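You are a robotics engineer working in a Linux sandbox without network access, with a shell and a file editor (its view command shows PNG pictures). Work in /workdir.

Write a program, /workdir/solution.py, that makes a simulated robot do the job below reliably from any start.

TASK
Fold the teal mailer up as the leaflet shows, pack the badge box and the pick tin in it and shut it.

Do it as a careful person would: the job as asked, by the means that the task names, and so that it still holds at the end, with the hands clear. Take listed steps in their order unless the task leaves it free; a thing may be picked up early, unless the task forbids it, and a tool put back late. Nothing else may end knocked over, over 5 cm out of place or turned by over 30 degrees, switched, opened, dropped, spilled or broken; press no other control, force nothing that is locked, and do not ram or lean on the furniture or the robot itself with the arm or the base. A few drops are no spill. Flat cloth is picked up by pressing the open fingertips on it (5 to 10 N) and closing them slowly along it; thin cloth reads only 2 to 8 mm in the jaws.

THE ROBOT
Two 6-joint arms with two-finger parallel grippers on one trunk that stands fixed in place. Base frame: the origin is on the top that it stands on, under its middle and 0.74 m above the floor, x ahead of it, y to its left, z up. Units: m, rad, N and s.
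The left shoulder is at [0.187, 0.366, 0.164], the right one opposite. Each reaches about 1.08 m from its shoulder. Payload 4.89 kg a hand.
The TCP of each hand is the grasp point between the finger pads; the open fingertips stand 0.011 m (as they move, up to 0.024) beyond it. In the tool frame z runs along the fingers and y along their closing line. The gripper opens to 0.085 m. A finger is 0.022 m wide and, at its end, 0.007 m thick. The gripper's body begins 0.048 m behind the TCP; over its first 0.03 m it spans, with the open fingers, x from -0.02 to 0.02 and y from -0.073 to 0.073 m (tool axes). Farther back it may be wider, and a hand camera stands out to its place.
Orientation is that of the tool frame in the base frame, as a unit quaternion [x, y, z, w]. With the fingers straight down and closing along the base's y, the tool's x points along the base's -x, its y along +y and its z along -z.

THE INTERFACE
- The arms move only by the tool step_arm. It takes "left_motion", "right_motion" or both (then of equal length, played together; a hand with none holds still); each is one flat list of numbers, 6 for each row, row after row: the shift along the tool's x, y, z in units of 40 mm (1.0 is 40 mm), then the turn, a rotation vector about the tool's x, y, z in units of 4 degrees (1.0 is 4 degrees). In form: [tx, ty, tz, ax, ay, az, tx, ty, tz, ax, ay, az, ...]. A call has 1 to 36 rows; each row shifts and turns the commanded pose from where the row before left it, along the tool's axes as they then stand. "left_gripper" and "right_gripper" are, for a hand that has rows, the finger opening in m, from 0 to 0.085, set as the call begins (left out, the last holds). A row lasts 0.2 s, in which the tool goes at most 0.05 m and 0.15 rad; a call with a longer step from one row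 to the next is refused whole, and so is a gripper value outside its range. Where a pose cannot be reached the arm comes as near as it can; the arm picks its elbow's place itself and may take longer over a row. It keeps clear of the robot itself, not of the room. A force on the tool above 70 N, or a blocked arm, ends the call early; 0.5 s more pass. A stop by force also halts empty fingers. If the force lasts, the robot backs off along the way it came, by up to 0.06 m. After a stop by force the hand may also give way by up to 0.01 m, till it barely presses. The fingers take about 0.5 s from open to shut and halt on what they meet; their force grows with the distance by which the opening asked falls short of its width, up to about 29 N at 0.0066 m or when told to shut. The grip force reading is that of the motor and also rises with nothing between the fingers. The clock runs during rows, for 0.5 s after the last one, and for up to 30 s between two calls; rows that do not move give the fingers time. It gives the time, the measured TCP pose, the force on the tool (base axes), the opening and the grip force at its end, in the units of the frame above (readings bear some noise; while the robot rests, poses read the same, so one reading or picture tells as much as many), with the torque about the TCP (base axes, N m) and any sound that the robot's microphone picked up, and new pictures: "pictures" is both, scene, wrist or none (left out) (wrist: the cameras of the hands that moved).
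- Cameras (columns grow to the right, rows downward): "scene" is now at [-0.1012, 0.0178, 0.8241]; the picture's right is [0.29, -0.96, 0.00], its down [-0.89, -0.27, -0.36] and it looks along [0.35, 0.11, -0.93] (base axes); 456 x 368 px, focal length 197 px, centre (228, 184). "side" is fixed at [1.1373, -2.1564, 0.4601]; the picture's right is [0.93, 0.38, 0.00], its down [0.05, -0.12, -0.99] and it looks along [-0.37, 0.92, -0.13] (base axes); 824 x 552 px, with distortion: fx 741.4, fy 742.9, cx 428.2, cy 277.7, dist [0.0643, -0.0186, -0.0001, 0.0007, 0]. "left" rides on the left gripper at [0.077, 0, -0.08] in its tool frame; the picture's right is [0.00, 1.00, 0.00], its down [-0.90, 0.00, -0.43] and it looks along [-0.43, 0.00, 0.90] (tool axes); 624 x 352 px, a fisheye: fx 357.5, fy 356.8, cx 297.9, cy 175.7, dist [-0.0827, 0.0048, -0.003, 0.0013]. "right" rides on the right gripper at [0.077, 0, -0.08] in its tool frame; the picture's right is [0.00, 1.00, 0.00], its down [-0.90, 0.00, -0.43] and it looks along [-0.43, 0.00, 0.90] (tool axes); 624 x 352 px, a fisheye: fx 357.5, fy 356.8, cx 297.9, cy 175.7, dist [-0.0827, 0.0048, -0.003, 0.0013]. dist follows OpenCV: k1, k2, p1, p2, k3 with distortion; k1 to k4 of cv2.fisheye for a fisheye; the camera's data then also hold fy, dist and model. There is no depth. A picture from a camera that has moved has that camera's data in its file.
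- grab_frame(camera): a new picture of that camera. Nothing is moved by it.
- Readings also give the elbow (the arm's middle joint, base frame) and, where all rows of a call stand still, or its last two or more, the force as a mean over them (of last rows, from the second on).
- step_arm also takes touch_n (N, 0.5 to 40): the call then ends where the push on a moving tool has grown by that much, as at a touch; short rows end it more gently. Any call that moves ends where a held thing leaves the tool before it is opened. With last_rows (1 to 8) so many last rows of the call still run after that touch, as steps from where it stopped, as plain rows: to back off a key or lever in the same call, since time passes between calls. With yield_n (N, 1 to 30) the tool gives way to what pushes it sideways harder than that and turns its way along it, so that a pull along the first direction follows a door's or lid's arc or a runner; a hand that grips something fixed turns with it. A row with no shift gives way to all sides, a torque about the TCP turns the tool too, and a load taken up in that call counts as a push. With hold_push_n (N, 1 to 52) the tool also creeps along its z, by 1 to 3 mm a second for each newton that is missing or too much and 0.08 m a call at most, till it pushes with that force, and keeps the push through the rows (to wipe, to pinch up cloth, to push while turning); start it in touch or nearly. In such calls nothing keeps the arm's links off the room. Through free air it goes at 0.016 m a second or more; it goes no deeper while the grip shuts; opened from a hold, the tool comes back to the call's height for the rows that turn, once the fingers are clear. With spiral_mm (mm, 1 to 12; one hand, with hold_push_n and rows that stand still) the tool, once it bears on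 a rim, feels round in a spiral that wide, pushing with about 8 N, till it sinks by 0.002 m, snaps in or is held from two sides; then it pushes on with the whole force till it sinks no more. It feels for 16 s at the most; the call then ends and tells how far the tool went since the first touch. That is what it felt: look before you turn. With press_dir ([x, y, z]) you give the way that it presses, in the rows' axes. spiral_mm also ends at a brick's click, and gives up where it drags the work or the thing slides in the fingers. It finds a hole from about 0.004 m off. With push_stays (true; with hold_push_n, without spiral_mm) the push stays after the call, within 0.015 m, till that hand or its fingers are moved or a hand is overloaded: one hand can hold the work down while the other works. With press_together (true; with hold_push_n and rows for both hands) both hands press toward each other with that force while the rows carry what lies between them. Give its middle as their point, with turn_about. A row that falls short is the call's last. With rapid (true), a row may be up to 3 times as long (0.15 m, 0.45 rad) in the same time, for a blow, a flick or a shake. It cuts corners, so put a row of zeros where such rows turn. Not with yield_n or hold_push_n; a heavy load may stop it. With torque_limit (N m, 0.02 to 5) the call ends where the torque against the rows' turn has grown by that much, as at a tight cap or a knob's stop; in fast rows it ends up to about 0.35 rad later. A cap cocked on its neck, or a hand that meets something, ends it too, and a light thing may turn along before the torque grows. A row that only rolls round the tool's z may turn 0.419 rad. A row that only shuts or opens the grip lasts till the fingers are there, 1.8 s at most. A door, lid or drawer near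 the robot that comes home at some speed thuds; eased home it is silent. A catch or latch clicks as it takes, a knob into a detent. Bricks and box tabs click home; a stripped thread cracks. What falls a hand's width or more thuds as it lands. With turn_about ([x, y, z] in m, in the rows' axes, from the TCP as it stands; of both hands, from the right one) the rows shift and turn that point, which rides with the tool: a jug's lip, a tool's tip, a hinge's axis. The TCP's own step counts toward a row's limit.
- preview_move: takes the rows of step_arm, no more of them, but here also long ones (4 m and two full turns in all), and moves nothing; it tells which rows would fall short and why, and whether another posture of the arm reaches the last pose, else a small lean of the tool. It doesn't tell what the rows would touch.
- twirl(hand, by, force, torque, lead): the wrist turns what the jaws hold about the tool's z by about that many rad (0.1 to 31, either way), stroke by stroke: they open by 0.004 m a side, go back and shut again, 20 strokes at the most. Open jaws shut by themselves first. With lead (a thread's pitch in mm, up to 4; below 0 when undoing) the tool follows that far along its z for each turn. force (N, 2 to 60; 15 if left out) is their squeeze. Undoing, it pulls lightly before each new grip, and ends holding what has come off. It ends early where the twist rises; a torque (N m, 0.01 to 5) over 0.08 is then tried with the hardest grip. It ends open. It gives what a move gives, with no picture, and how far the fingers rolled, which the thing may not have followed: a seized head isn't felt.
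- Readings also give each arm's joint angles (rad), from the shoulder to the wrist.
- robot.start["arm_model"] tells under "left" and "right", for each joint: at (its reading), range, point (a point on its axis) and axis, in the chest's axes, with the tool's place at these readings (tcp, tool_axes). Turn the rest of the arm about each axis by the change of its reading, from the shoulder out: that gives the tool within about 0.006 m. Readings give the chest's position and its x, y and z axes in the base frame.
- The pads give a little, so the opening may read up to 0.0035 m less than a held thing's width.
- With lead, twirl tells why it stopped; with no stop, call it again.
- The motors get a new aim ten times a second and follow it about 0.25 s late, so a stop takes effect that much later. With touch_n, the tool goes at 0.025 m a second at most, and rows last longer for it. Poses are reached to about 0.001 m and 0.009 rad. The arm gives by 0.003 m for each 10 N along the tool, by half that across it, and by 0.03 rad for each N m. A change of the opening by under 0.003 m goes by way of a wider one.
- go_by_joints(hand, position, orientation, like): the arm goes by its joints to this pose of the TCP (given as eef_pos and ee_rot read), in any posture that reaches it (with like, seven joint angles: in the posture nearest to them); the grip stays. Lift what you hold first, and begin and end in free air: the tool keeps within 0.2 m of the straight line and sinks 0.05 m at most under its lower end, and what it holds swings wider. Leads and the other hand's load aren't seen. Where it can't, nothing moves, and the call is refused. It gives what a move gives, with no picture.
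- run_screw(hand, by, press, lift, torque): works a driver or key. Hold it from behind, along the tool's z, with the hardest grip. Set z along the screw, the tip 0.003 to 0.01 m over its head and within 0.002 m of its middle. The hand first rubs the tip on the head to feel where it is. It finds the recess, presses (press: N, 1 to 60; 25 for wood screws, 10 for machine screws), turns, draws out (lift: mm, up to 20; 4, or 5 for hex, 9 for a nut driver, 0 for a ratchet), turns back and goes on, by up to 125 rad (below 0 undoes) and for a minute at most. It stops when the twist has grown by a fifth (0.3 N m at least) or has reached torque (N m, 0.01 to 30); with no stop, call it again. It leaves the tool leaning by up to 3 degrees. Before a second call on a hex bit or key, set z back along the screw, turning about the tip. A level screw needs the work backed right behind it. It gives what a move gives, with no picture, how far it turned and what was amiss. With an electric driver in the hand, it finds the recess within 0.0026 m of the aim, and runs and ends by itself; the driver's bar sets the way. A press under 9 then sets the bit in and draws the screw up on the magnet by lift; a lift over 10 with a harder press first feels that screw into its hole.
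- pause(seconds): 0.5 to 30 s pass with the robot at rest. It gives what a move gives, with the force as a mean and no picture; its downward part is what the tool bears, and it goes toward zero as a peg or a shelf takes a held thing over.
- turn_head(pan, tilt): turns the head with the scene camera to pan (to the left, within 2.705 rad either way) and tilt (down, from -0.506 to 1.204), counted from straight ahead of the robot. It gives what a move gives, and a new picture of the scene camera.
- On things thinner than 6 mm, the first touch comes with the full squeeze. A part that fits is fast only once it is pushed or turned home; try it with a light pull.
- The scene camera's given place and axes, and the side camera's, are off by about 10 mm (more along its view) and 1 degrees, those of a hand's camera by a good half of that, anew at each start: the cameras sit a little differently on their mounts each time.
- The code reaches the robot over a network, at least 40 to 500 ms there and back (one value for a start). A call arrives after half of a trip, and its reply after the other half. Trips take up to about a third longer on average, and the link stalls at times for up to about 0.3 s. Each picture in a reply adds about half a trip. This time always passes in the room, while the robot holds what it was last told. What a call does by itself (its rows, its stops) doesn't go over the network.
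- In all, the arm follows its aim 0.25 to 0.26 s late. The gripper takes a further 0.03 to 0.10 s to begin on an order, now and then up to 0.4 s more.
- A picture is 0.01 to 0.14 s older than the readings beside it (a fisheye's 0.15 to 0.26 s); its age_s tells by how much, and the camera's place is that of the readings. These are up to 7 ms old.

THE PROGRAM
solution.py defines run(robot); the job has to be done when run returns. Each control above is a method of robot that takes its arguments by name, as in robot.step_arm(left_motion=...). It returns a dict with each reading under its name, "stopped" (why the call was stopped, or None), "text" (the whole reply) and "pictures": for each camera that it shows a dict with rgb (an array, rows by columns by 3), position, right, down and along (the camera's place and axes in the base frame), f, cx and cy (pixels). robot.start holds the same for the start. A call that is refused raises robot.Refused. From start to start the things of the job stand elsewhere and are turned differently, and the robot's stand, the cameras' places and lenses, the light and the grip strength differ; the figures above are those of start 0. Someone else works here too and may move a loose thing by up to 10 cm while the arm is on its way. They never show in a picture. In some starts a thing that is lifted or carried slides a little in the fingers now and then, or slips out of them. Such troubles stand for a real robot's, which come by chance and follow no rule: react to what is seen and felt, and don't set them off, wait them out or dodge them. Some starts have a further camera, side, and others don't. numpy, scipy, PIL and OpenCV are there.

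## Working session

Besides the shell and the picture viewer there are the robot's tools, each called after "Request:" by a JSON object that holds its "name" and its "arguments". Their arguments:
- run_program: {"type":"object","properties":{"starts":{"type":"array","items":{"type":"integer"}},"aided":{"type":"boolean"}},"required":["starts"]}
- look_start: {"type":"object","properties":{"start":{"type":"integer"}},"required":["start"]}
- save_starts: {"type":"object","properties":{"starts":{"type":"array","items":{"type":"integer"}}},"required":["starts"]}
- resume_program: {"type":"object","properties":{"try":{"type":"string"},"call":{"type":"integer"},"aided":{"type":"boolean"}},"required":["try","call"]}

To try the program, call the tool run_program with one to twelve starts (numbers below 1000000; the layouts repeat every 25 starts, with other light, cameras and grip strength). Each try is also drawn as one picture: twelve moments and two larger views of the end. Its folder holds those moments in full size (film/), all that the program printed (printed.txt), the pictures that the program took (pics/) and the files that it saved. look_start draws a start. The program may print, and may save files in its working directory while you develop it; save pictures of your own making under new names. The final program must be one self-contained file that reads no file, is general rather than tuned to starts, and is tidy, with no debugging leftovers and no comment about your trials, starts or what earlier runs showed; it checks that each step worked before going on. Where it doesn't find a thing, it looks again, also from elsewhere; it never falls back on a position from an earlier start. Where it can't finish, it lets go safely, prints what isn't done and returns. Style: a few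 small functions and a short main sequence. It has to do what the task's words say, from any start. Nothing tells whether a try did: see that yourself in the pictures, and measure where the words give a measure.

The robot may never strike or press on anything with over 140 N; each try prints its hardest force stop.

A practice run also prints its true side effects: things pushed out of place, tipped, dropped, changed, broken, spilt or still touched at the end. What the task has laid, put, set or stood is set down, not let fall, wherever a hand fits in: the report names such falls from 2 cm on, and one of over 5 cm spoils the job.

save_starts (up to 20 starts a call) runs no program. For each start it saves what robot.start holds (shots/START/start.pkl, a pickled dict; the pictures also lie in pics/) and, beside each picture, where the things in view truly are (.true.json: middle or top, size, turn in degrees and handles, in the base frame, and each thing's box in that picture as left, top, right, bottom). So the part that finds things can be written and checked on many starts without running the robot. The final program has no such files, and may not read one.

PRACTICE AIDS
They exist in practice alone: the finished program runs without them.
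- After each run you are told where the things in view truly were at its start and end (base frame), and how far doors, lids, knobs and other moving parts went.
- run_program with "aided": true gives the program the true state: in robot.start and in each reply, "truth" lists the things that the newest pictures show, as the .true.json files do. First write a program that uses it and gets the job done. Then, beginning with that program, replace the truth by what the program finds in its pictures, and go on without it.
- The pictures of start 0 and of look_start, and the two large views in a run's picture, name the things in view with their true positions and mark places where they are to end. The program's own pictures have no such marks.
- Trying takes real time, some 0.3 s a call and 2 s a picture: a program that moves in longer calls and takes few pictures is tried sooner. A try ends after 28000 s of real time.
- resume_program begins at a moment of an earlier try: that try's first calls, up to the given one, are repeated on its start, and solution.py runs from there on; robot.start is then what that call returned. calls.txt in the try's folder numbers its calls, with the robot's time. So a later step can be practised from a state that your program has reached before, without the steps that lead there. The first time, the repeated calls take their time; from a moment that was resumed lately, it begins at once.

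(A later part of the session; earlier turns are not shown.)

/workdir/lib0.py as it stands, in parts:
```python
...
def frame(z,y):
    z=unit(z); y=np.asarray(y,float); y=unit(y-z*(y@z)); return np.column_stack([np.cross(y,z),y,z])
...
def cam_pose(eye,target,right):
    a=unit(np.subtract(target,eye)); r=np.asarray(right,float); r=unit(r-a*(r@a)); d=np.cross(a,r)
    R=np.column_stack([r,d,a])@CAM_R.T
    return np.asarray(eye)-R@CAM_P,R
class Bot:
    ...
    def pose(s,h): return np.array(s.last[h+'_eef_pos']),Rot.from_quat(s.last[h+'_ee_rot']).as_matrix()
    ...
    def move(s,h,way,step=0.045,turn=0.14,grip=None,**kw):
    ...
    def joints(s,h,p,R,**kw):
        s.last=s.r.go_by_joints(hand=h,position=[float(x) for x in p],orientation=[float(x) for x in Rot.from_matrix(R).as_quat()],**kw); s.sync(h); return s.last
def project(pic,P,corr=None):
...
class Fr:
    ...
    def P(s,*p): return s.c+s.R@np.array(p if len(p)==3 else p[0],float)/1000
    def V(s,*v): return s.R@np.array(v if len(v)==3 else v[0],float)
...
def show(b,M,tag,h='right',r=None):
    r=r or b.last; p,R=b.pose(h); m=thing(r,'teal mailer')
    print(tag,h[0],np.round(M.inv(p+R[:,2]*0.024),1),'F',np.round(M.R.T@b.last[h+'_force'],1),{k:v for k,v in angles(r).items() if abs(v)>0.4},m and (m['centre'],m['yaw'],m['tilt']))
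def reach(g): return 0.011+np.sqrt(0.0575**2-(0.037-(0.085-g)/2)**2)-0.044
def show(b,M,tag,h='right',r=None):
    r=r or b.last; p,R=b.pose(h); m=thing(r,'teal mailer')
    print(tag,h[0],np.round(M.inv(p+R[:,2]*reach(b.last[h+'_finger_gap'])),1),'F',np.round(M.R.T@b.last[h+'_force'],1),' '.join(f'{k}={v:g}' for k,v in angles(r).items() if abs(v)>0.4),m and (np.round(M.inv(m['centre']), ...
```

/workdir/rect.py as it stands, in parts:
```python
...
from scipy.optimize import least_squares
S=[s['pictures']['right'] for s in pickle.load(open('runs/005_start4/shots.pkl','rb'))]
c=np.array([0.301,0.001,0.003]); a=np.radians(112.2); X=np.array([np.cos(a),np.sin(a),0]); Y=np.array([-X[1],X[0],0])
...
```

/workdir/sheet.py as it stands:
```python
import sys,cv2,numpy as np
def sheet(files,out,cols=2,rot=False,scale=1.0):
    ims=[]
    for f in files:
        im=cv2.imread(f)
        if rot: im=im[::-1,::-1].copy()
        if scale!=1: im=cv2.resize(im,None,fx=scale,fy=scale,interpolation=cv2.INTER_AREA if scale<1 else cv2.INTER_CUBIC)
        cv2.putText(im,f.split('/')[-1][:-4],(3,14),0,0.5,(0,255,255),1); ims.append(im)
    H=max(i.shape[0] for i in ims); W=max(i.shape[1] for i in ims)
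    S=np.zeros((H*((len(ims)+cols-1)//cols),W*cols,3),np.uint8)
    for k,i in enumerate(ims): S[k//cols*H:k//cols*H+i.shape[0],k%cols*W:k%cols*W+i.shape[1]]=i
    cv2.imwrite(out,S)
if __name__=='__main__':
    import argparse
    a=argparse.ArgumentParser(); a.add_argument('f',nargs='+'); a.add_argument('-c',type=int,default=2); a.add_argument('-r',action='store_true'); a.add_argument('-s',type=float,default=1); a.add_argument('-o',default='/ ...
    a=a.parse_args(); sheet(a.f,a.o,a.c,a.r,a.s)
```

Request:
{"name": "resume_program", "arguments": {"try": "runs/008_start4", "call": 3, "aided": true}}

```text
start 4: the program ran to its end; ended at 37 s after 23 calls; force stops 0; side effects: mailer is still touched; picture: runs/012_start4/film.png
truly, at the start (base frame, m): teal mailer middle [0.301, 0.001, 0.002], turned 112.0 degrees; badge box middle [0.221, -0.269, 0.009], turned -117.0 degrees; teal mailer inside top [0.297, 0.0, 0.003], turned 112.0 degrees; pick tin middle [0.378, 0.355, 0.008], turned -39.0 degrees; teal mailer left inner wall middle [0.369, -0.163, 0.002], turned to 0.0 degrees (shut 90.0, open 0.0); teal mailer left front ear middle [0.415, -0.063, 0.002], turned to -0.0 degrees (shut 90.0, open 0.0); teal mailer left wall top middle [0.357, -0.133, 0.002], turned to 0.0 degrees (shut 90.0, open 0.0); teal mailer left outer wall middle [0.344, -0.103, 0.002], turned to -0.0 degrees (shut 90.0, open 0.0); teal mailer left back ear middle [0.266, -0.124, 0.002], turned to 0.0 degrees (shut 90.0, open 0.0); teal mailer front wall middle [0.377, 0.033, 0.002], turned to 0.0 degrees (shut 90.0, open 0.0)
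truly, at the end (base frame, m): teal mailer middle [0.3, 0.001, 0.002], turned 112.0 degrees; badge box middle [0.221, -0.269, 0.009], turned -117.0 degrees; teal mailer inside top [0.296, -0.001, 0.003], turned 112.0 degrees; pick tin middle [0.378, 0.355, 0.008], turned -39.0 degrees; teal mailer front wall middle [0.376, 0.031, 0.003], turned to 2.4 degrees (shut 90.0, open 0.0); teal mailer right outer wall middle [0.258, 0.106, 0.002], turned to 0.1 degrees (shut 90.0, open 0.0); teal mailer left front ear middle [0.413, -0.065, 0.003], turned to -0.0 degrees (shut 90.0, open 0.0); teal mailer right wall top middle [0.246, 0.136, 0.002], turned to -0.0 degrees (shut 90.0, open 0.0); teal mailer right back ear middle [0.187, 0.067, 0.002], turned to 0.1 degrees (shut 90.0, open 0.0); teal mailer right front ear middle [0.337, 0.126, 0.003], turned to 0.0 degrees (shut 90.0, open 0.0); teal mailer back wall middle [0.224, -0.029, 0.002], turned to 0.0 degrees (shut 90.0, open 0.0); teal mailer right inner wall middle [0.234, 0.166, 0.002], turned to -0.0 degrees (shut 90.0, open 0.0); teal mailer left outer wall middle [0.342, -0.104, 0.002], turned to -0.0 degrees (shut 90.0, open 0.0); teal mailer left wall top middle [0.354, -0.135, 0.002], turned to -0.0 degrees (shut 90.0, open 0.0); teal mailer right lid wing middle [0.114, 0.028, 0.002], turned to 0.0 degrees (shut 90.0, open 0.0); teal mailer lid middle [0.149, -0.059, 0.002], turned to -0.0 degrees (shut 90.0, open 0.0)
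truly, parts that move: teal mailer left inner wall turns from 90 (shut) to 0 (open) degrees: 0 at the start, 0 to 0 on the way, -0 at the end; teal mailer left front ear turns from 90 (shut) to 0 (open) degrees: -0 at the start, -0 to -0 on the way, -0 at the end; teal mailer left wall top turns from 90 (shut) to 0 (open) degrees: 0 at the start, 0 to 0 on the way, -0 at the end; teal mailer left outer wall turns from 90 (shut) to 0 (open) degrees: -0 at the start, -0 to -0 on the way, -0 at the end; teal mailer left back ear turns from 90 (shut) to 0 (open) degrees: 0 at the start, 0 to 0 on the way, -0 at the end; teal mailer front wall turns from 90 (shut) to 0 (open) degrees: 0 at the start, 0 to 18.2 on the way, 2.4 at the end; teal mailer right outer wall turns from 90 (shut) to 0 (open) degrees: -0 at the start, -0 to 0.1 on the way, 0.1 at the end; teal mailer right wall top turns from 90 (shut) to 0 (open) degrees: 0 at the start, 0 to 0 on the way, -0 at the end
hold l [54.6 -0.5  5.7] F [-1.4  0.8 38. ]  (array([-0., -0.,  2.]), 112.0, 0)
down r [-33.2 -90.1   1.6] F [0.6 0.1 3.7]  (array([-0., -0.,  2.]), 112.0, 0)
   y=-112.0 r [-33.4 -81.8   2.2] F [-0.3 -1.3  3.7]  (array([-0., -0.,  2.]), 112.0, 0)
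   y=-111.0 r [-33.4 -81.4   2.1] F [-1.  -3.   2.7]  (array([-0., -0.,  2.]), 112.0, 0)
   y=-110.0 r [-33.7 -81.2   1.9] F [-1.3 -6.   1.2]  (array([-0., -0.,  2.]), 112.0, 0)
   y=-109.0 r [-33.8 -80.7   1.9] F [-1.4 -9.   1.2]  (array([-0., -0.,  2.]), 112.0, 0)
lift 4 r [-33.9 -80.4   5.6] F [-1.8 -8.5 -0.5] F=4 (array([-0., -0.,  2.]), 112.0, 0)
lift 8 r [-34.3 -79.6   9.4] F [-0.8 -9.2 -0.4] F=7.4 (array([-0., -0.,  2.]), 112.0, 0)
lift 12 r [-34.  -79.   13.1] F [-2.6 -7.1 -2.1] F=11 (array([0., 1., 2.]), 112.0, 0)
  off r [-33.9 -95.6  13. ] F [1.  0.4 0.2]  (array([0., 1., 2.]), 112.0, 0)
down r [-34.4 -90.4   2. ] F [-0.6 -0.4  0.5]  (array([-0., -0.,  2.]), 112.0, 0)
   y=-112.0 r [-33.6 -81.5   2.1] F [ 0.8 -1.6  1.5]  (array([-0., -0.,  2.]), 112.0, 0)
   y=-111.0 r [-33.5 -81.    1.8] F [-0.5 -0.8  1.8]  (array([-0., -0.,  2.]), 112.0, 0)
   y=-110.0 r [-33.5 -80.4   1.7] F [-0.8 -4.9  1.1]  (array([-0., -0.,  2.]), 112.0, 0)
   y=-109.0 r [-33.5 -80.1   2.5] F [-1.3 -7.8  0. ] F=0.9 (array([0., 1., 2.]), 112.0, 0)
   y=-108.0 r [-33.5 -80.    2.5] F [-1.6 -8.6  0.5] F=0.9 (array([0., 1., 2.]), 112.0, 0)
lift 6 r [-33.5 -79.3   8.1] F [-3.8 -9.4 -0.9] F=6.2 (array([0., 1., 2.]), 112.0, 0)
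lift 12 r [-33.7 -77.9  14.4] F [-3.8 -8.6 -0.9] F=12.5 (array([0., 1., 2.]), 112.0, 0)
lift 18 r [-33.7 -76.   20.2] F [-1.4 -9.7  0.2] F=18.2 (array([0., 1., 2.]), 112.0, 0)
  off r [-33.4 -92.9  20.6] F [-0.1 -0.7  0.6] F=2.4 (array([0., 1., 2.]), 112.0, 0)
```

```bash
cd /workdir; cat $(ls -d runs/* | tail -1)/printed.txt | sed 's/(array.*//'
```

```text
hold l [54.6 -0.5  5.7] F [-1.4  0.8 38. ]  
down r [-33.2 -90.1   1.6] F [0.6 0.1 3.7]  
   y=-112.0 r [-33.4 -81.8   2.2] F [-0.3 -1.3  3.7]  
   y=-111.0 r [-33.4 -81.4   2.1] F [-1.  -3.   2.7]  
   y=-110.0 r [-33.7 -81.2   1.9] F [-1.3 -6.   1.2]  
   y=-109.0 r [-33.8 -80.7   1.9] F [-1.4 -9.   1.2]  
lift 4 r [-33.9 -80.4   5.6] F [-1.8 -8.5 -0.5] F=4 
lift 8 r [-34.3 -79.6   9.4] F [-0.8 -9.2 -0.4] F=7.4 
lift 12 r [-34.  -79.   13.1] F [-2.6 -7.1 -2.1] F=11 
  off r [-33.9 -95.6  13. ] F [1.  0.4 0.2]  
down r [-34.4 -90.4   2. ] F [-0.6 -0.4  0.5]  
   y=-112.0 r [-33.6 -81.5   2.1] F [ 0.8 -1.6  1.5]  
   y=-111.0 r [-33.5 -81.    1.8] F [-0.5 -0.8  1.8]  
   y=-110.0 r [-33.5 -80.4   1.7] F [-0.8 -4.9  1.1]  
   y=-109.0 r [-33.5 -80.1   2.5] F [-1.3 -7.8  0. ] F=0.9 
   y=-108.0 r [-33.5 -80.    2.5] F [-1.6 -8.6  0.5] F=0.9 
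lift 6 r [-33.5 -79.3   8.1] F [-3.8 -9.4 -0.9] F=6.2 
lift 12 r [-33.7 -77.9  14.4] F [-3.8 -8.6 -0.9] F=12.5 
lift 18 r [-33.7 -76.   20.2] F [-1.4 -9.7  0.2] F=18.2 
  off r [-33.4 -92.9  20.6] F [-0.1 -0.7  0.6] F=2.4 
```

```bash
cd /workdir; cat > solution.py <<'EOF'
exec(open('/workdir/lib0.py').read())
def run(robot):
    b=Bot(robot); M=Fr([0.3,0.001],112.2)
    G={'left':0.06,'right':0.06}
    def tip(h,p,R,off=np.zeros(3),**kw): return b.move(h,[(M.P(q)-R[:,2]*reach(G[h])-R@off,R) for q in p],grip=G[h],**kw)
    robot.grab_frame(camera='right')
    x=-33.5; t=np.radians(-4)
    R=frame(M.V(0,-np.sin(t),-np.cos(t)),M.V(0,1,0))
    if R[:,0]@M.V(-1,0,0)<0: R=frame(R[:,2],-R[:,1])
    off=np.array([0,-0.03*np.sign(R[:,1]@M.V(0,1,0)),0])
    y=-107.2; z0=-0.8
    for k in range(18,42,6):
        tip('right',[(x,y+58.5*(1-np.cos(A)),z0+58.5*np.sin(A)) for A in np.radians([k+3,k+6])],R,off); show(b,M,f'lift {k+6}')
    tip('right',[(x,-105,45),(x,-125,70)],R,off,step=0.005); show(b,M,'  off')
    b.last=robot.pause(seconds=5); show(b,M,'5 s')
    RL=b.pose('left')[1]
    tip('left',[(55,0,20)],RL); G['left']=0.0
    tip('left',[(55,35,20)]*3+[(55,35,2)]*3,RL,step=0.005); show(b,M,'hold','left')
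    G['right']=0.0
    R=frame(M.V(0,0,-1),M.V(0,1,0))
    if R[:,0]@M.V(-1,0,0)<0: R=frame(R[:,2],-R[:,1])
    off=np.array([0,0.007*np.sign(R[:,1]@M.V(0,1,0)),0])
    tip('right',[(x,-125,70),(x,-125,3),(x,-125,3)],R,off,step=0.02); show(b,M,'down')
    pos=lambda a:(x,-52.5-48*np.cos(np.radians(a))-2,max(3,48*np.sin(np.radians(a))-12))
    for amax in (60,90):
        tip('right',[pos(a) for a in range(10,amax+1,10)],R,off); b.last=robot.pause(seconds=0.5); show(b,M,f'push {amax}')
        tip('right',[pos(a) for a in range(amax,9,-10)]+[(x,-125,3)],R,off); show(b,M,'  off')
        b.last=robot.pause(seconds=5); show(b,M,'5 s')
    for ymax in (-45,-35,-25,-15):
        tip('right',[(x,-115,35),(x,-60,35),(x,ymax,35)],R,off,step=0.01); b.last=robot.pause(seconds=0.5); show(b,M,f'push {ymax}')
        tip('right',[(x,-125,35)],R,off,step=0.01); show(b,M,'  off')
    b.last=robot.pause(seconds=30); show(b,M,'30 s')
    robot.grab_frame(camera='right')
EOF
```

```text
(no output)
```

Request:
{"name": "resume_program", "arguments": {"try": "runs/012_start4", "call": 25, "aided": true}}

```text
start 4: the program ran to its end; ended at 136 s after 32 calls; force stops 0; side effects: mailer is still touched; picture: runs/013_start4/film.png
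truly, at the start (base frame, m): teal mailer middle [0.301, 0.001, 0.002], turned 112.0 degrees; badge box middle [0.221, -0.269, 0.009], turned -117.0 degrees; teal mailer inside top [0.297, 0.0, 0.003], turned 112.0 degrees; pick tin middle [0.378, 0.355, 0.008], turned -39.0 degrees; teal mailer left inner wall middle [0.369, -0.163, 0.002], turned to 0.0 degrees (shut 90.0, open 0.0); teal mailer left front ear middle [0.415, -0.063, 0.002], turned to -0.0 degrees (shut 90.0, open 0.0); teal mailer left wall top middle [0.357, -0.133, 0.002], turned to 0.0 degrees (shut 90.0, open 0.0); teal mailer left outer wall middle [0.344, -0.103, 0.002], turned to -0.0 degrees (shut 90.0, open 0.0); teal mailer left back ear middle [0.266, -0.124, 0.002], turned to 0.0 degrees (shut 90.0, open 0.0); teal mailer front wall middle [0.377, 0.033, 0.002], turned to 0.0 degrees (shut 90.0, open 0.0)
truly, at the end (base frame, m): teal mailer middle [0.241, -0.014, 0.002], turned 88.0 degrees; badge box middle [0.217, -0.275, 0.009], turned -112.0 degrees; teal mailer inside top [0.237, -0.014, 0.003], turned 88.0 degrees; pick tin middle [0.378, 0.355, 0.008], turned -39.0 degrees; teal mailer right outer wall middle [0.245, 0.099, 0.002], turned to 0.1 degrees (shut 90.0, open 0.0); teal mailer right front ear middle [0.321, 0.086, 0.017], turned to 0.0 degrees (shut 90.0, open 0.0); teal mailer right wall top middle [0.247, 0.132, 0.002], turned to -0.0 degrees (shut 90.0, open 0.0); teal mailer right back ear middle [0.164, 0.092, 0.002], turned to 0.1 degrees (shut 90.0, open 0.0); teal mailer front wall middle [0.317, -0.017, 0.018], turned to 34.4 degrees (shut 90.0, open 0.0); teal mailer back wall middle [0.159, -0.01, 0.002], turned to 0.0 degrees (shut 90.0, open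 0.0); teal mailer right inner wall middle [0.248, 0.164, 0.002], turned to -0.0 degrees (shut 90.0, open 0.0); teal mailer right lid wing middle [0.082, 0.086, 0.002], turned to 0.1 degrees (shut 90.0, open 0.0); teal mailer lid middle [0.078, -0.007, 0.002], turned to -0.0 degrees (shut 90.0, open 0.0); teal mailer left outer wall middle [0.236, -0.127, 0.002], turned to 0.0 degrees (shut 90.0, open 0.0); teal mailer left front ear middle [0.312, -0.12, 0.017], turned to -0.0 degrees (shut 90.0, open 0.0); teal mailer left back ear middle [0.156, -0.113, 0.002], turned to 0.0 degrees (shut 90.0, open 0.0)
truly, parts that move: teal mailer left inner wall turns from 90 (shut) to 0 (open) degrees: 0 at the start, 0 to 0 on the way, -0 at the end; teal mailer left front ear turns from 90 (shut) to 0 (open) degrees: -0 at the start, -0 to -0 on the way, -0 at the end; teal mailer left wall top turns from 90 (shut) to 0 (open) degrees: 0 at the start, -0.1 to 0 on the way, -0 at the end; teal mailer left outer wall turns from 90 (shut) to 0 (open) degrees: -0 at the start, -0 to 0.5 on the way, 0 at the end; teal mailer left back ear turns from 90 (shut) to 0 (open) degrees: 0 at the start, 0 to 0.1 on the way, 0 at the end; teal mailer front wall turns from 90 (shut) to 0 (open) degrees: 0 at the start, 0 to 76.8 on the way, 34.4 at the end; teal mailer right outer wall turns from 90 (shut) to 0 (open) degrees: -0 at the start, -0 to 0.4 on the way, 0.1 at the end; teal mailer right wall top turns from 90 (shut) to 0 (open) degrees: 0 at the start, 0 to 0 on the way, -0 at the end
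lift 24 r [-33.4 -73.3  26.7] F [ -1.9 -12.4   1.2] F=24.7 (array([0., 1., 2.]), 111.0, 0)
lift 30 r [-33.5 -70.1  32.5] F [ -2.8 -11.    2.4] F=31 (array([0., 1., 2.]), 111.0, 0)
lift 36 r [-33.6 -66.9  37.8] F [-1.6 -9.   2.3] F=37 (array([0., 1., 2.]), 111.0, 0)
lift 42 r [-33.3 -62.9  42.4] F [-1.9 -8.6  2.3] F=43.1 (array([0., 1., 2.]), 111.0, 0)
  off r [-33.4 -92.6  71.3] F [-0.9  0.5 -0.9] F=16.7 (array([0., 1., 2.]), 111.0, 0)
5 s r [-33.3 -92.5  71.6] F [-0.3 -0.3  0. ] F=16.7 (array([0., 0., 2.]), 112.0, 0)
stopped stopped in row 1 (left hand): the held thing left the tool; the commanded pose is now the measured one
hold l [55.8 34.7  6. ] F [ 2.3 -0.9 13.4] F=16.7 (array([-1.,  1.,  2.]), 112.0, 0)
down r [ -32.8 -128.3    2.9] F [ 0.1 -0.2  0. ] F=16.7 (array([-1.,  1.,  2.]), 112.0, 0)
push 60 r [-35.  -84.5  31.4] F [-3.7 -7.5  3.4] F=52.3 (array([-0., 15.,  2.]), 106.0, 0)
  off r [ -32.6 -128.8    2. ] F [ 0.8 -0.5  0.5] F=25 (array([-0., 15.,  2.]), 106.0, 0)
5 s r [ -32.7 -128.8    2. ] F [-0.5  0.3 -0.5] F=25 (array([-0., 15.,  2.]), 106.0, 0)
push 90 r [-33.3 -59.6  36.6] F [-0.8 -3.2  1.7] F=76.8 (array([-2., 17.,  2.]), 104.0, 0)
  off r [ -33.3 -128.1    2.1] F [ 0.5  1.1 -0.6] F=39 (array([-2., 17.,  2.]), 104.0, 0)
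5 s r [ -33.4 -128.1    2.2] F [-1.2  0.2 -0.1] F=39 (array([-2., 17.,  2.]), 104.0, 0)
push -45 r [-31.2 -57.1  50.6] F [  0.1 -16.1  34.1] F=68.7 (array([-2., 20.,  2.]), 103.0, 0)
  off r [ -33.4 -130.    33.4] F [0.7 0.8 0.1] F=39 (array([-2., 20.,  2.]), 103.0, 0)
push -35 r [-32.6 -48.1  49.8] F [  1.9 -17.3  33.3] F=66.9 oL=0.5 (array([-0., 28.,  2.]), 99.0, 0)
  off r [ -34.1 -128.9   35.2] F [ 1.2 -1.   0.1] F=39 oL=0.5 (array([-0., 28.,  2.]), 99.0, 0)
push -25 r [-34.7 -31.4  36.5] F [-3.9 -6.2  6.7] F=43 (array([ 9., 58.,  2.]), 89.0, 0)
  off r [ -32.8 -129.2   33.7] F [0.4 0.7 0.7] F=39 (array([ 9., 58.,  2.]), 89.0, 0)
push -15 r [-33.8 -21.9  38.3] F [-4.  -6.3  6.1] F=41.1 (array([10., 63.,  2.]), 86.0, 0)
  off r [ -33.4 -129.6   32.8] F [ 0.2 -0.2 -0.8] F=34.4 (array([10., 61.,  2.]), 88.0, 0)
30 s r [ -33.3 -129.6   33. ] F [ 0.7 -0.4 -0.1] F=34.4 (array([ 8., 60.,  2.]), 88.0, 0)
```

```bash
cd /workdir; tail -4 runs/012_start4/calls.txt; cat $(ls -d runs/* | tail -1)/printed.txt | sed 's/(array.*//' | tail -30
```

```text
23 33.9 s step_arm
24 35.0 s step_arm
25 36.0 s step_arm
26 36.8 s step_arm
lift 24 r [-33.4 -73.3  26.7] F [ -1.9 -12.4   1.2] F=24.7 
lift 30 r [-33.5 -70.1  32.5] F [ -2.8 -11.    2.4] F=31 
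lift 36 r [-33.6 -66.9  37.8] F [-1.6 -9.   2.3] F=37 
lift 42 r [-33.3 -62.9  42.4] F [-1.9 -8.6  2.3] F=43.1 
  off r [-33.4 -92.6  71.3] F [-0.9  0.5 -0.9] F=16.7 
5 s r [-33.3 -92.5  71.6] F [-0.3 -0.3  0. ] F=16.7 
stopped stopped in row 1 (left hand): the held thing left the tool; the commanded pose is now the measured one
hold l [55.8 34.7  6. ] F [ 2.3 -0.9 13.4] F=16.7 
down r [ -32.8 -128.3    2.9] F [ 0.1 -0.2  0. ] F=16.7 
push 60 r [-35.  -84.5  31.4] F [-3.7 -7.5  3.4] F=52.3 
  off r [ -32.6 -128.8    2. ] F [ 0.8 -0.5  0.5] F=25 
5 s r [ -32.7 -128.8    2. ] F [-0.5  0.3 -0.5] F=25 
push 90 r [-33.3 -59.6  36.6] F [-0.8 -3.2  1.7] F=76.8 
  off r [ -33.3 -128.1    2.1] F [ 0.5  1.1 -0.6] F=39 
5 s r [ -33.4 -128.1    2.2] F [-1.2  0.2 -0.1] F=39 
push -45 r [-31.2 -57.1  50.6] F [  0.1 -16.1  34.1] F=68.7 
  off r [ -33.4 -130.    33.4] F [0.7 0.8 0.1] F=39 
push -35 r [-32.6 -48.1  49.8] F [  1.9 -17.3  33.3] F=66.9 oL=0.5 
  off r [ -34.1 -128.9   35.2] F [ 1.2 -1.   0.1] F=39 oL=0.5 
push -25 r [-34.7 -31.4  36.5] F [-3.9 -6.2  6.7] F=43 
  off r [ -32.8 -129.2   33.7] F [0.4 0.7 0.7] F=39 
push -15 r [-33.8 -21.9  38.3] F [-4.  -6.3  6.1] F=41.1 
  off r [ -33.4 -129.6   32.8] F [ 0.2 -0.2 -0.8] F=34.4 
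30 s r [ -33.3 -129.6   33. ] F [ 0.7 -0.4 -0.1] F=34.4 
```

```bash
cd /workdir; cat runs/013_start4/calls.txt | sed -n 24,40p | tr '\n' ';'; cat > solution.py <<'EOF'
exec(open('/workdir/lib0.py').read())
def run(robot):
    b=Bot(robot); M=Fr([0.3,0.001],111.8)
    G={'left':0.06,'right':0.06}
    def tip(h,p,R,off=np.zeros(3),**kw): return b.move(h,[(M.P(q)-R[:,2]*reach(G[h])-R@off,R) for q in p],grip=G[h],**kw)
    robot.grab_frame(camera='right')
    RL=b.pose('left')[1]
    tip('left',[(55,0,20)],RL); tip('left',[(55,0,20)],RL); G['left']=0.0
    tip('left',[(60,40,20)]*3+[(60,40,-3)]*3,RL,step=0.005); show(b,M,'hold','left')
    G['right']=0.0; x=-33
    R=frame(M.V(0,0,-1),M.V(0,1,0))
    if R[:,0]@M.V(-1,0,0)<0: R=frame(R[:,2],-R[:,1])
    tip('right',[(x,-135,70),(x,-135,3),(x,-135,3)],R,step=0.02); show(b,M,'down')
    def pos(a):
        A=np.radians(a)
        if a<=90: return (x,-52.5-58.5*np.cos(A)-1.5*np.sin(A)-12.5,1.5+58.5*np.sin(A)-1.5*np.cos(A)-14)
        r=46; k=np.clip(1-(a-90)/45,0,1)
        return (x,-52.5-r*np.cos(A)-1.5*np.sin(A)-6.5-6*k,1.5+r*np.sin(A)-1.5*np.cos(A))
    for amax in (60,90,110,130,150,165,175):
        tip('right',[pos(a) for a in range(20,amax+1,5)],R); b.last=robot.pause(seconds=0.5); show(b,M,f'push {amax}')
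        tip('right',[pos(a) for a in range(amax,19,-5)]+[(x,-135,3)],R); show(b,M,'  off')
    robot.grab_frame(camera='right')
EOF
```

```text
24 34.7 s step_arm;25 35.7 s step_arm;26 35.8 s grab_frame;27 36.9 s step_arm;28 37.9 s step_arm;29 39.0 s step_arm;30 40.0 s step_arm;31 42.6 s step_arm;32 48.2 s pause;33 49.5 s step_arm;34 53.3 s step_arm;35 55.3 s step_arm;36 57.1 s step_arm;37 58.3 s pause;38 60.3 s step_arm;39 65.9 s pause;40 68.3 s step_arm;
```

Request:
{"name": "resume_program", "arguments": {"try": "runs/013_start4", "call": 32, "aided": true}}

```text
start 4: the program ran to its end; ended at 137 s after 27 calls; force stops 0; side effects: mailer is still touched; picture: runs/014_start4/film.png
truly, at the start (base frame, m): teal mailer middle [0.301, 0.001, 0.002], turned 112.0 degrees; badge box middle [0.221, -0.269, 0.009], turned -117.0 degrees; teal mailer inside top [0.297, 0.0, 0.003], turned 112.0 degrees; pick tin middle [0.378, 0.355, 0.008], turned -39.0 degrees; teal mailer left inner wall middle [0.369, -0.163, 0.002], turned to 0.0 degrees (shut 90.0, open 0.0); teal mailer left front ear middle [0.415, -0.063, 0.002], turned to -0.0 degrees (shut 90.0, open 0.0); teal mailer left wall top middle [0.357, -0.133, 0.002], turned to 0.0 degrees (shut 90.0, open 0.0); teal mailer left outer wall middle [0.344, -0.103, 0.002], turned to -0.0 degrees (shut 90.0, open 0.0); teal mailer left back ear middle [0.266, -0.124, 0.002], turned to 0.0 degrees (shut 90.0, open 0.0); teal mailer front wall middle [0.377, 0.033, 0.002], turned to 0.0 degrees (shut 90.0, open 0.0)
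truly, at the end (base frame, m): teal mailer middle [0.298, -0.003, 0.002], turned 109.0 degrees; badge box middle [0.221, -0.269, 0.009], turned -117.0 degrees; teal mailer inside top [0.294, -0.004, 0.003], turned 109.0 degrees; pick tin middle [0.378, 0.355, 0.008], turned -39.0 degrees; teal mailer right back ear middle [0.188, 0.068, 0.002], turned to 0.1 degrees (shut 90.0, open 0.0); teal mailer right outer wall middle [0.26, 0.104, 0.002], turned to 0.1 degrees (shut 90.0, open 0.0); teal mailer back wall middle [0.22, -0.03, 0.002], turned to 0.1 degrees (shut 90.0, open 0.0); teal mailer front wall middle [0.35, 0.016, 0.031], turned to 85.0 degrees (shut 90.0, open 0.0); teal mailer right wall top middle [0.249, 0.135, 0.002], turned to -0.0 degrees (shut 90.0, open 0.0); teal mailer left front ear middle [0.395, -0.073, 0.028], turned to -36.4 degrees (shut 90.0, open 0.0); teal mailer right front ear middle [0.33, 0.113, 0.028], turned to -36.4 degrees (shut 90.0, open 0.0); teal mailer right inner wall middle [0.239, 0.166, 0.002], turned to -0.0 degrees (shut 90.0, open 0.0); teal mailer right lid wing middle [0.113, 0.032, 0.002], turned to 0.0 degrees (shut 90.0, open 0.0); teal mailer lid middle [0.144, -0.056, 0.002], turned to -0.1 degrees (shut 90.0, open 0.0); teal mailer left outer wall middle [0.335, -0.109, 0.002], turned to 0.1 degrees (shut 90.0, open 0.0); teal mailer left back ear middle [0.256, -0.126, 0.002], turned to 0.2 degrees (shut 90.0, open 0.0)
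truly, parts that move: teal mailer left inner wall turns from 90 (shut) to 0 (open) degrees: 0 at the start, 0 to 0 on the way, -0 at the end; teal mailer left front ear turns from 90 (shut) to 0 (open) degrees: -0 at the start, -74.8 to -0 on the way, -36.4 at the end; teal mailer left wall top turns from 90 (shut) to 0 (open) degrees: 0 at the start, 0 to 0 on the way, -0 at the end; teal mailer left outer wall turns from 90 (shut) to 0 (open) degrees: -0 at the start, -0 to 0.1 on the way, 0.1 at the end; teal mailer left back ear turns from 90 (shut) to 0 (open) degrees: 0 at the start, 0 to 0.2 on the way, 0.2 at the end; teal mailer front wall turns from 90 (shut) to 0 (open) degrees: 0 at the start, 0 to 160.2 on the way, 85 at the end; teal mailer right outer wall turns from 90 (shut) to 0 (open) degrees: 0.1 at the start, 0.1 to 0.2 on the way, 0.1 at the end; teal mailer right wall top turns from 90 (shut) to 0 (open) degrees: -0 at the start, -0 to -0 on the way, -0 at the end
stopped stopped in row 1 (left hand): the held thing left the tool; the commanded pose is now the measured one
hold l [60.5 39.2  5.8] F [ 7.4  1.7 26.6] F=16.5 (array([0., 1., 2.]), 112.0, 0)
down r [ -34.7 -134.9    2.5] F [0.1 0.5 0.1] F=16.5 (array([0., 1., 2.]), 112.0, 0)
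push 60 r [-34.6 -98.   40.2] F [-3.6 -6.4  4.1] F=52.4 (array([-0.,  2.,  2.]), 111.0, 0)
  off r [ -33.5 -136.3    3.4] F [ 0.  -0.5  1.1] F=25.2 (array([-0.,  2.,  2.]), 111.0, 0)
push 90 r [-33.  -66.4  46.8] F [-0.6 -0.8  0.4] F=25 (array([-1.,  3.,  2.]), 110.0, 0)
  off r [ -32.8 -135.3    3.6] F [0.2 0.5 1.2] F=20.7 (array([-1.,  3.,  2.]), 110.0, 0)
push 110 r [-32.4 -48.8  45.4] F [ 0.4 -0.1 -0.1] F=20.7 (array([-1.,  3.,  2.]), 110.0, 0)
  off r [ -32.5 -135.3    4. ] F [ 0.3 -0.4 -0.3] F=20.7 (array([-1.,  3.,  2.]), 110.0, 0)
push 130 r [-32.7 -31.   39.1] F [-0.5  0.7  0.2] F=20.7 (array([-1.,  3.,  2.]), 110.0, 0)
  off r [ -33.6 -135.1    2.6] F [0.1 0.4 0.3] F=20.7 (array([-1.,  3.,  2.]), 110.0, 0)
push 150 r [-32.7 -19.9  26.5] F [ 0.3  0.3 -0.3] F=20.7 (array([-1.,  2.,  2.]), 110.0, 0)
  off r [ -32.9 -134.7    3.2] F [-1.   0.1  0. ] F=20.7 (array([-1.,  2.,  2.]), 110.0, 0)
push 165 r [-33.1 -14.8  16.1] F [ 0.4 -0.8 -0.4] F=20.7 (array([-1.,  2.,  2.]), 110.0, 0)
  off r [ -33.5 -134.4    2.8] F [ 0.3  0.3 -0.9] F=20.7 (array([-1.,  2.,  2.]), 110.0, 0)
push 175 r [-32.4 -14.8  14.7] F [ 0.3  1.1 19.8] F=160.2 eLF=-74.8 eRF=-74.8 (array([-2.,  3.,  2.]), 109.0, 0)
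  off r [ -32.7 -135.6    3. ] F [ 0.4 -0.9 -0.3] F=85 eLF=-36.4 eRF=-36.4 (array([-3.,  3.,  2.]), 109.0, 0)
```

```bash
cd /workdir; cat > tops.py <<'EOF'
exec(open('/workdir/lib0.py').read())
import pickle
k=260
xs=np.arange(0.8,-0.25,-1/k); ys=np.arange(0.65,-0.65,-1/k)
G=np.stack(np.broadcast_arrays(xs[:,None],ys[None,:],0.0),-1)
ims=[]
for i in range(25):
    p=pickle.load(open(f'shots/{i}/start.pkl','rb'))['pictures']['scene']
    uv=project(p,G).astype(np.float32); im=cv2.remap(p['rgb'],uv[...,0],uv[...,1],cv2.INTER_LINEAR)
    im=(255*(im/255.)**0.7).astype(np.uint8)
    for x,y,r in[(0,0,0.05),(0.06,0.42,0.075),(0.06,-0.42,0.075),(0.3,0,0.005)]:
        cv2.circle(im,(int((0.65-y)*k),int((0.8-x)*k)),int(r*k)+1,(255,0,255),1)
    cv2.putText(im,str(i),(3,16),0,0.6,(255,255,0),2); ims.append(im)
cv2.imwrite('tmp/s.png',np.vstack([np.hstack(ims[r*5:r*5+5]) for r in range(5)])[...,::-1])
EOF
python3 tops.py
```

```text
(no output)
```

View /workdir/tmp/s.png

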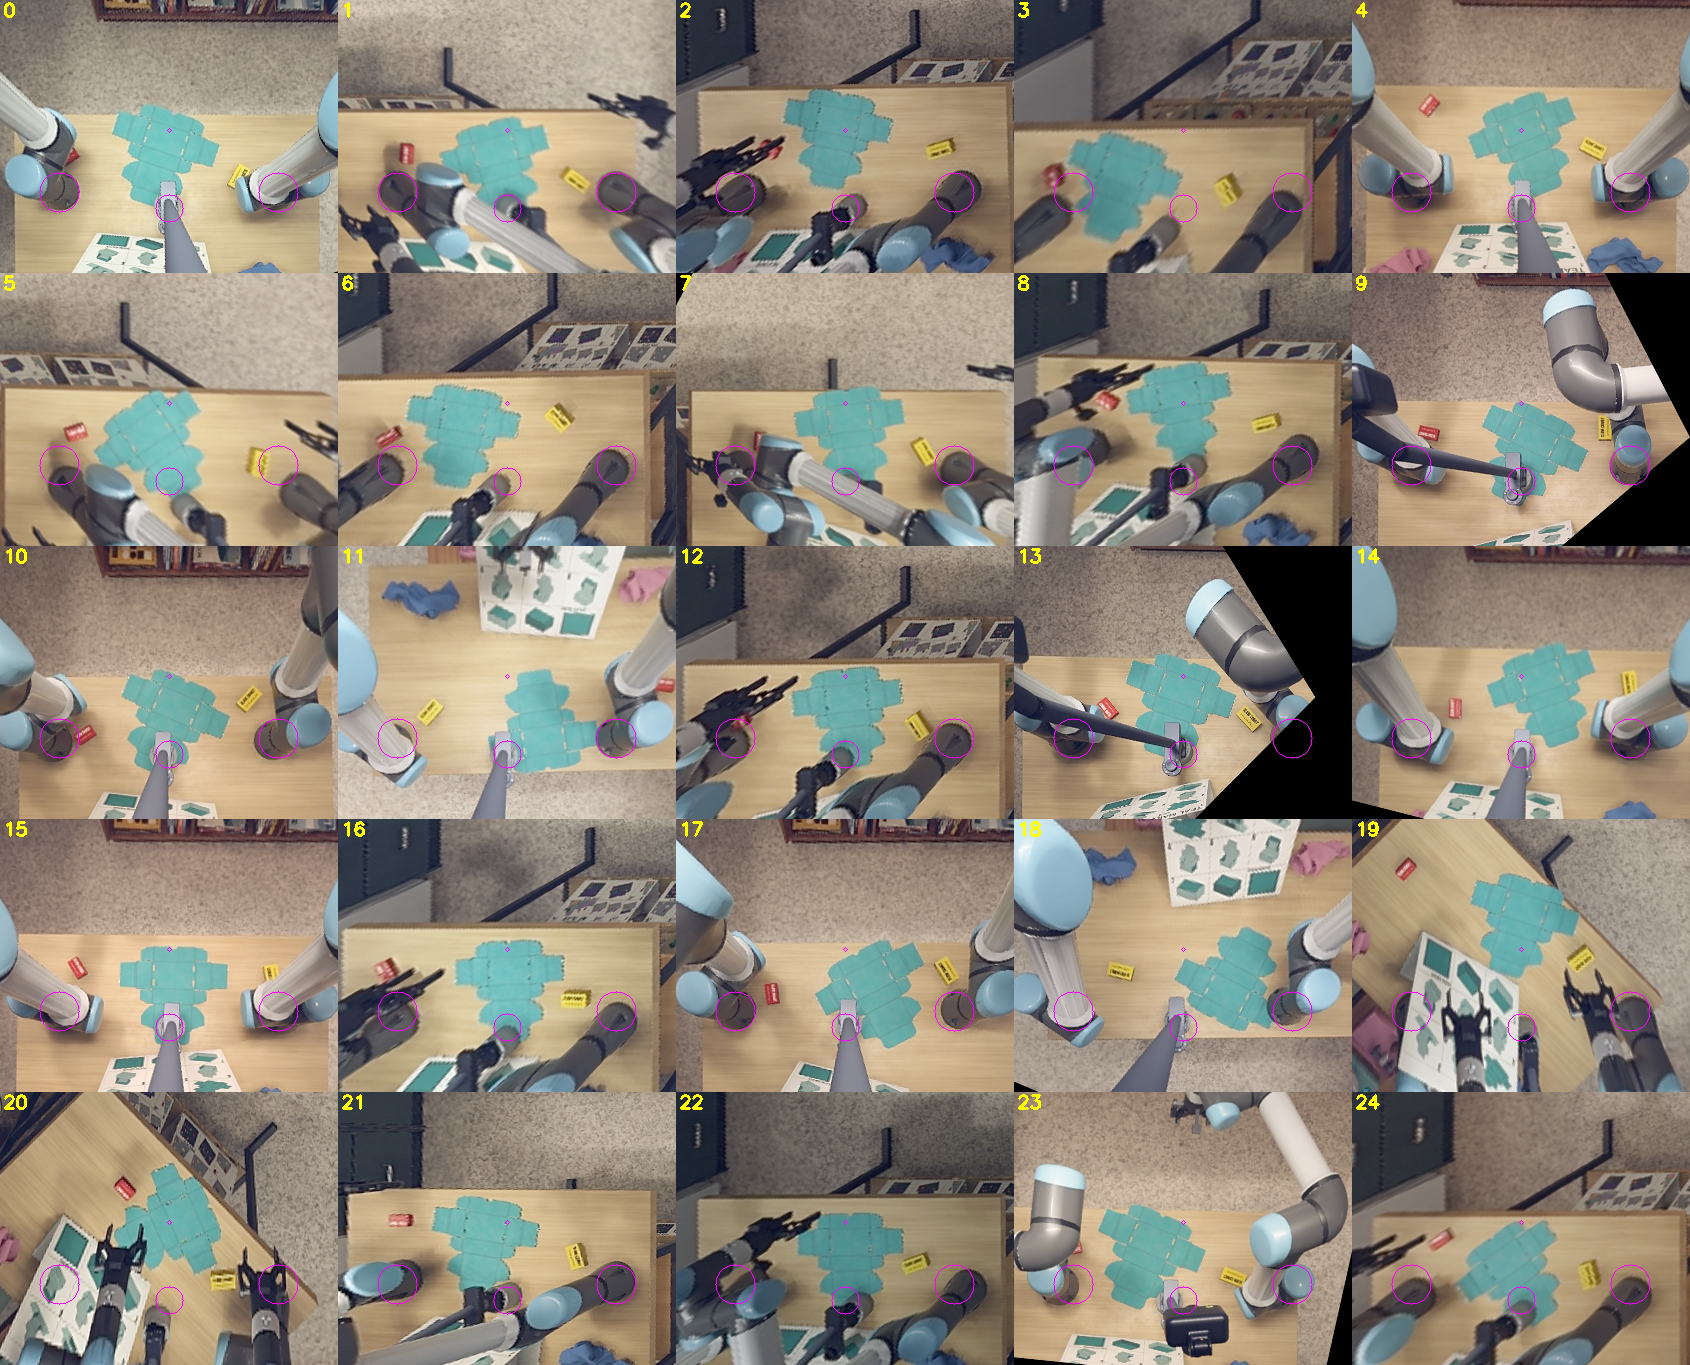

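```bash
cd /workdir; cat > solution.py <<'EOF'
exec(open('/workdir/lib0.py').read())
import pickle
def run(robot):
    b=Bot(robot); M=Fr([0.203,-0.005],89)
    G={'left':0.06,'right':0.06}
    def tip(h,p,R,off=np.zeros(3),**kw): return b.move(h,[(M.P(q)-R[:,2]*reach(G[h])-R@off,R) for q in p],grip=G[h],**kw)
    S=[]
    for eye,t in [((0.33,-0.25,0.12),(0,0,0.08)),((0.33,-0.12,0.35),(0,0,0.25))]:
        p,Q=cam_pose(eye,t,np.cross([0,0,1],np.subtract(t,eye)))
        try:
            b.joints('right',p,Q); robot.pause(seconds=0.5); S.append(robot.grab_frame(camera='right'))
        except robot.Refused as e: print(e)
    D=frame([0,0,-1],[0,-1,0])
    b.joints('right',[0.3,-0.2,0.25],frame([0,0,-1],[1,0,0]))
    for P in [(0.15,0,0.05),(0.10,0,0.05),(0.05,0,0.05),(0.0,-0.1,0.05),(0,0,0.05),(-0.06,-0.08,0.05)]:
        rows,_=b.rows('right',[((0.2,-0.1,0.05),None),(P,None)],step=0.1)
        r=robot.preview_move(right_motion=[float(x) for x in np.ravel(rows)]); print(P,{k:v for k,v in r.items() if k not in('truth','pictures')})
    R=b.pose('right')[1]
    tip('right',[(0,0,100),(0,0,20)],R); tip('right',[(0,0,10)]*2+[(0,0,0)]*3,R,step=0.005); show(b,M,'hold')
    for x in (-20,-50,-80):
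        tip('right',[(x,0,0)]*2,R,step=0.01); show(b,M,'drag',r=robot.grab_frame(camera='scene'))
    tip('right',[(x,0,200)]*2,R,step=0.02);tip('right',[(x,0,200)]*2,R,step=0.02)
    pickle.dump(S,open('shots.pkl','wb'))
EOF
```

```text
(no output)
```

Request:
{"name": "run_program", "arguments": {"starts": [15], "aided": true}}

```text
start 15: the program ran to its end; ended at 30 s after 23 calls; force stops 0; side effects: none; picture: runs/015_start15/film.png
truly, at the start (base frame, m): teal mailer middle [0.203, -0.005, 0.002], turned 89.0 degrees; badge box middle [0.196, -0.377, 0.009], turned 11.0 degrees; teal mailer inside top [0.199, -0.005, 0.003], turned 89.0 degrees; pick tin middle [0.226, 0.362, 0.008], turned -148.0 degrees; teal mailer right front ear middle [0.285, 0.097, 0.002], turned to -0.0 degrees (shut 90.0, open 0.0); teal mailer front wall middle [0.285, -0.006, 0.002], turned to 0.0 degrees (shut 90.0, open 0.0); teal mailer left front ear middle [0.283, -0.109, 0.002], turned to -0.0 degrees (shut 90.0, open 0.0); teal mailer right inner wall middle [0.205, 0.173, 0.002], turned to 0.0 degrees (shut 90.0, open 0.0); teal mailer right wall top middle [0.204, 0.141, 0.002], turned to 0.0 degrees (shut 90.0, open 0.0); teal mailer right outer wall middle [0.204, 0.108, 0.002], turned to -0.0 degrees (shut 90.0, open 0.0)
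truly, at the end (base frame, m): teal mailer middle [0.204, -0.053, 0.002], turned 88.0 degrees; badge box middle [0.196, -0.377, 0.009], turned 11.0 degrees; teal mailer inside top [0.2, -0.053, 0.003], turned 88.0 degrees; pick tin middle [0.226, 0.362, 0.008], turned -148.0 degrees; teal mailer left outer wall middle [0.2, -0.166, 0.002], turned to 0.0 degrees (shut 90.0, open 0.0); teal mailer back wall middle [0.122, -0.05, 0.002], turned to -0.0 degrees (shut 90.0, open 0.0); teal mailer front wall middle [0.286, -0.056, 0.002], turned to 0.2 degrees (shut 90.0, open 0.0); teal mailer left back ear middle [0.12, -0.153, 0.002], turned to 0.0 degrees (shut 90.0, open 0.0); teal mailer left front ear middle [0.281, -0.159, 0.002], turned to 0.0 degrees (shut 90.0, open 0.0); teal mailer left wall top middle [0.199, -0.199, 0.002], turned to -0.0 degrees (shut 90.0, open 0.0); teal mailer right outer wall middle [0.208, 0.06, 0.002], turned to 0.0 degrees (shut 90.0, open 0.0); teal mailer left inner wall middle [0.198, -0.231, 0.002], turned to -0.0 degrees (shut 90.0, open 0.0); teal mailer right back ear middle [0.127, 0.053, 0.002], turned to 0.0 degrees (shut 90.0, open 0.0); teal mailer right front ear middle [0.289, 0.047, 0.002], turned to 0.0 degrees (shut 90.0, open 0.0); teal mailer lid middle [0.042, -0.047, 0.002], turned to 0.0 degrees (shut 90.0, open 0.0); teal mailer left lid wing middle [0.038, -0.141, 0.002], turned to 0.0 degrees (shut 90.0, open 0.0)
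truly, parts that move: teal mailer right front ear turns from 90 (shut) to 0 (open) degrees: -0 at the start, -0 to -0 on the way, 0 at the end; teal mailer front wall turns from 90 (shut) to 0 (open) degrees: 0 at the start, 0 to 0.2 on the way, 0.2 at the end; teal mailer left front ear turns from 90 (shut) to 0 (open) degrees: -0 at the start, -0 to -0 on the way, 0 at the end; teal mailer right inner wall turns from 90 (shut) to 0 (open) degrees: 0 at the start, 0 to 0 on the way, 0 at the end; teal mailer right wall top turns from 90 (shut) to 0 (open) degrees: 0 at the start, 0 to 0 on the way, 0 at the end; teal mailer right outer wall turns from 90 (shut) to 0 (open) degrees: -0 at the start, -0 to 0.2 on the way, 0 at the end; teal mailer left inner wall turns from 90 (shut) to 0 (open) degrees: 0 at the start, 0 to 0 on the way, -0 at the end; teal mailer left wall top turns from 90 (shut) to 0 (open) degrees: 0 at the start, 0 to 0 on the way, -0 at the end
 m and 0.0 rad; no clear posture reaches the last pose from here; it does with the tool turned by [0.0, 0.262, 0.0] rad about the base axes)", 'right hand would fall short': "row 5 (row 5: the arm would meet the robot's body; short by 0.011 m and 0.0 rad; no clear posture reaches the last pose from here; it does with the tool turned by [0.0, 0.262, 0.0] rad about the base axes)"}
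(0.05, 0, 0.05) {'stopped': None, 'text': "right hand would fall short: row 5 (row 5: the arm would meet the robot's body; short by 0.062 m and 0.0 rad; no clear posture reaches the last pose from here)", 'right hand would fall short': "row 5 (row 5: the arm would meet the robot's body; short by 0.062 m and 0.0 rad; no clear posture reaches the last pose from here)"}
(0.0, -0.1, 0.05) {'stopped': None, 'text': "right hand would fall short: row 5 (row 5: the arm would meet the robot's body; short by 0.018 m and 0.0 rad; no clear posture reaches the last pose from here; it does with the tool turned by [0.0, 0.262, 0.0] rad about the base axes)", 'right hand would fall short': "row 5 (row 5: the arm would meet the robot's body; short by 0.018 m and 0.0 rad; no clear posture reaches the last pose from here; it does with the tool turned by [0.0, 0.262, 0.0] rad about the base axes)"}
(0, 0, 0.05) {'stopped': None, 'text': "right hand would fall short: row 5, 6 (row 5: the arm would meet the robot's body; short by 0.029 m and 0.0 rad; no clear posture reaches the last pose from here)", 'right hand would fall short': "row 5, 6 (row 5: the arm would meet the robot's body; short by 0.029 m and 0.0 rad; no clear posture reaches the last pose from here)"}
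(-0.06, -0.08, 0.05) {'stopped': None, 'text': "right hand would fall short: row 6 (row 6: the arm would meet the robot's body; short by 0.083 m and 0.0 rad; no clear posture reaches the last pose from here; it does with the tool turned by [0.192, -0.192, 0.0] rad about the base axes)", 'right hand would fall short': "row 6 (row 6: the arm would meet the robot's body; short by 0.083 m and 0.0 rad; no clear posture reaches the last pose from here; it does with the tool turned by [0.192, -0.192, 0.0] rad about the base axes)"}
hold r [-0.7 -1.4  2.2] F [-0.9  0.9  8.7]  (array([0., 0., 2.]), 89.0, 0)
drag r [-19.4  -1.9   2.6] F [3.4 1.  7.4]  (array([-12.,  -0.,   2.]), 89.0, 0)
drag r [-49.1  -1.8   2.5] F [2.9 0.9 8.7]  (array([-30.,  -2.,   2.]), 89.0, 0)
drag r [-78.8  -1.1   2.5] F [ 2.6 -0.3  7.9]  (array([-48.,  -2.,   2.]), 88.0, 0)
```

```bash
cd /workdir; d=$(ls -d runs/* | tail -1); head -8 $d/printed.txt | cut -c1-500; python3 sheet.py -r $(ls $d/pics/*right.png | tail -2)
```

```text
(0.15, 0, 0.05) {'stopped': None, 'text': 'every row is in reach', 'every row is in reach': ''}
(0.1, 0, 0.05) {'stopped': None, 'text': "right hand would fall short: row 5 (row 5: the arm would meet the robot's body; short by 0.011 m and 0.0 rad; no clear posture reaches the last pose from here; it does with the tool turned by [0.0, 0.262, 0.0] rad about the base axes)", 'right hand would fall short': "row 5 (row 5: the arm would meet the robot's body; short by 0.011 m and 0.0 rad; no clear posture reaches the last pose from here; it does with the tool turned by [0.0, 0.262, 0.0] rad abou
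(0.05, 0, 0.05) {'stopped': None, 'text': "right hand would fall short: row 5 (row 5: the arm would meet the robot's body; short by 0.062 m and 0.0 rad; no clear posture reaches the last pose from here)", 'right hand would fall short': "row 5 (row 5: the arm would meet the robot's body; short by 0.062 m and 0.0 rad; no clear posture reaches the last pose from here)"}
(0.0, -0.1, 0.05) {'stopped': None, 'text': "right hand would fall short: row 5 (row 5: the arm would meet the robot's body; short by 0.018 m and 0.0 rad; no clear posture reaches the last pose from here; it does with the tool turned by [0.0, 0.262, 0.0] rad about the base axes)", 'right hand would fall short': "row 5 (row 5: the arm would meet the robot's body; short by 0.018 m and 0.0 rad; no clear posture reaches the last pose from here; it does with the tool turned by [0.0, 0.262, 0.0] rad a
(0, 0, 0.05) {'stopped': None, 'text': "right hand would fall short: row 5, 6 (row 5: the arm would meet the robot's body; short by 0.029 m and 0.0 rad; no clear posture reaches the last pose from here)", 'right hand would fall short': "row 5, 6 (row 5: the arm would meet the robot's body; short by 0.029 m and 0.0 rad; no clear posture reaches the last pose from here)"}
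(-0.06, -0.08, 0.05) {'stopped': None, 'text': "right hand would fall short: row 6 (row 6: the arm would meet the robot's body; short by 0.083 m and 0.0 rad; no clear posture reaches the last pose from here; it does with the tool turned by [0.192, -0.192, 0.0] rad about the base axes)", 'right hand would fall short': "row 6 (row 6: the arm would meet the robot's body; short by 0.083 m and 0.0 rad; no clear posture reaches the last pose from here; it does with the tool turned by [0.192, -0.192, 0
hold r [-0.7 -1.4  2.2] F [-0.9  0.9  8.7]  (array([0., 0., 2.]), 89.0, 0)
drag r [-19.4  -1.9   2.6] F [3.4 1.  7.4]  (array([-12.,  -0.,   2.]), 89.0, 0)
```

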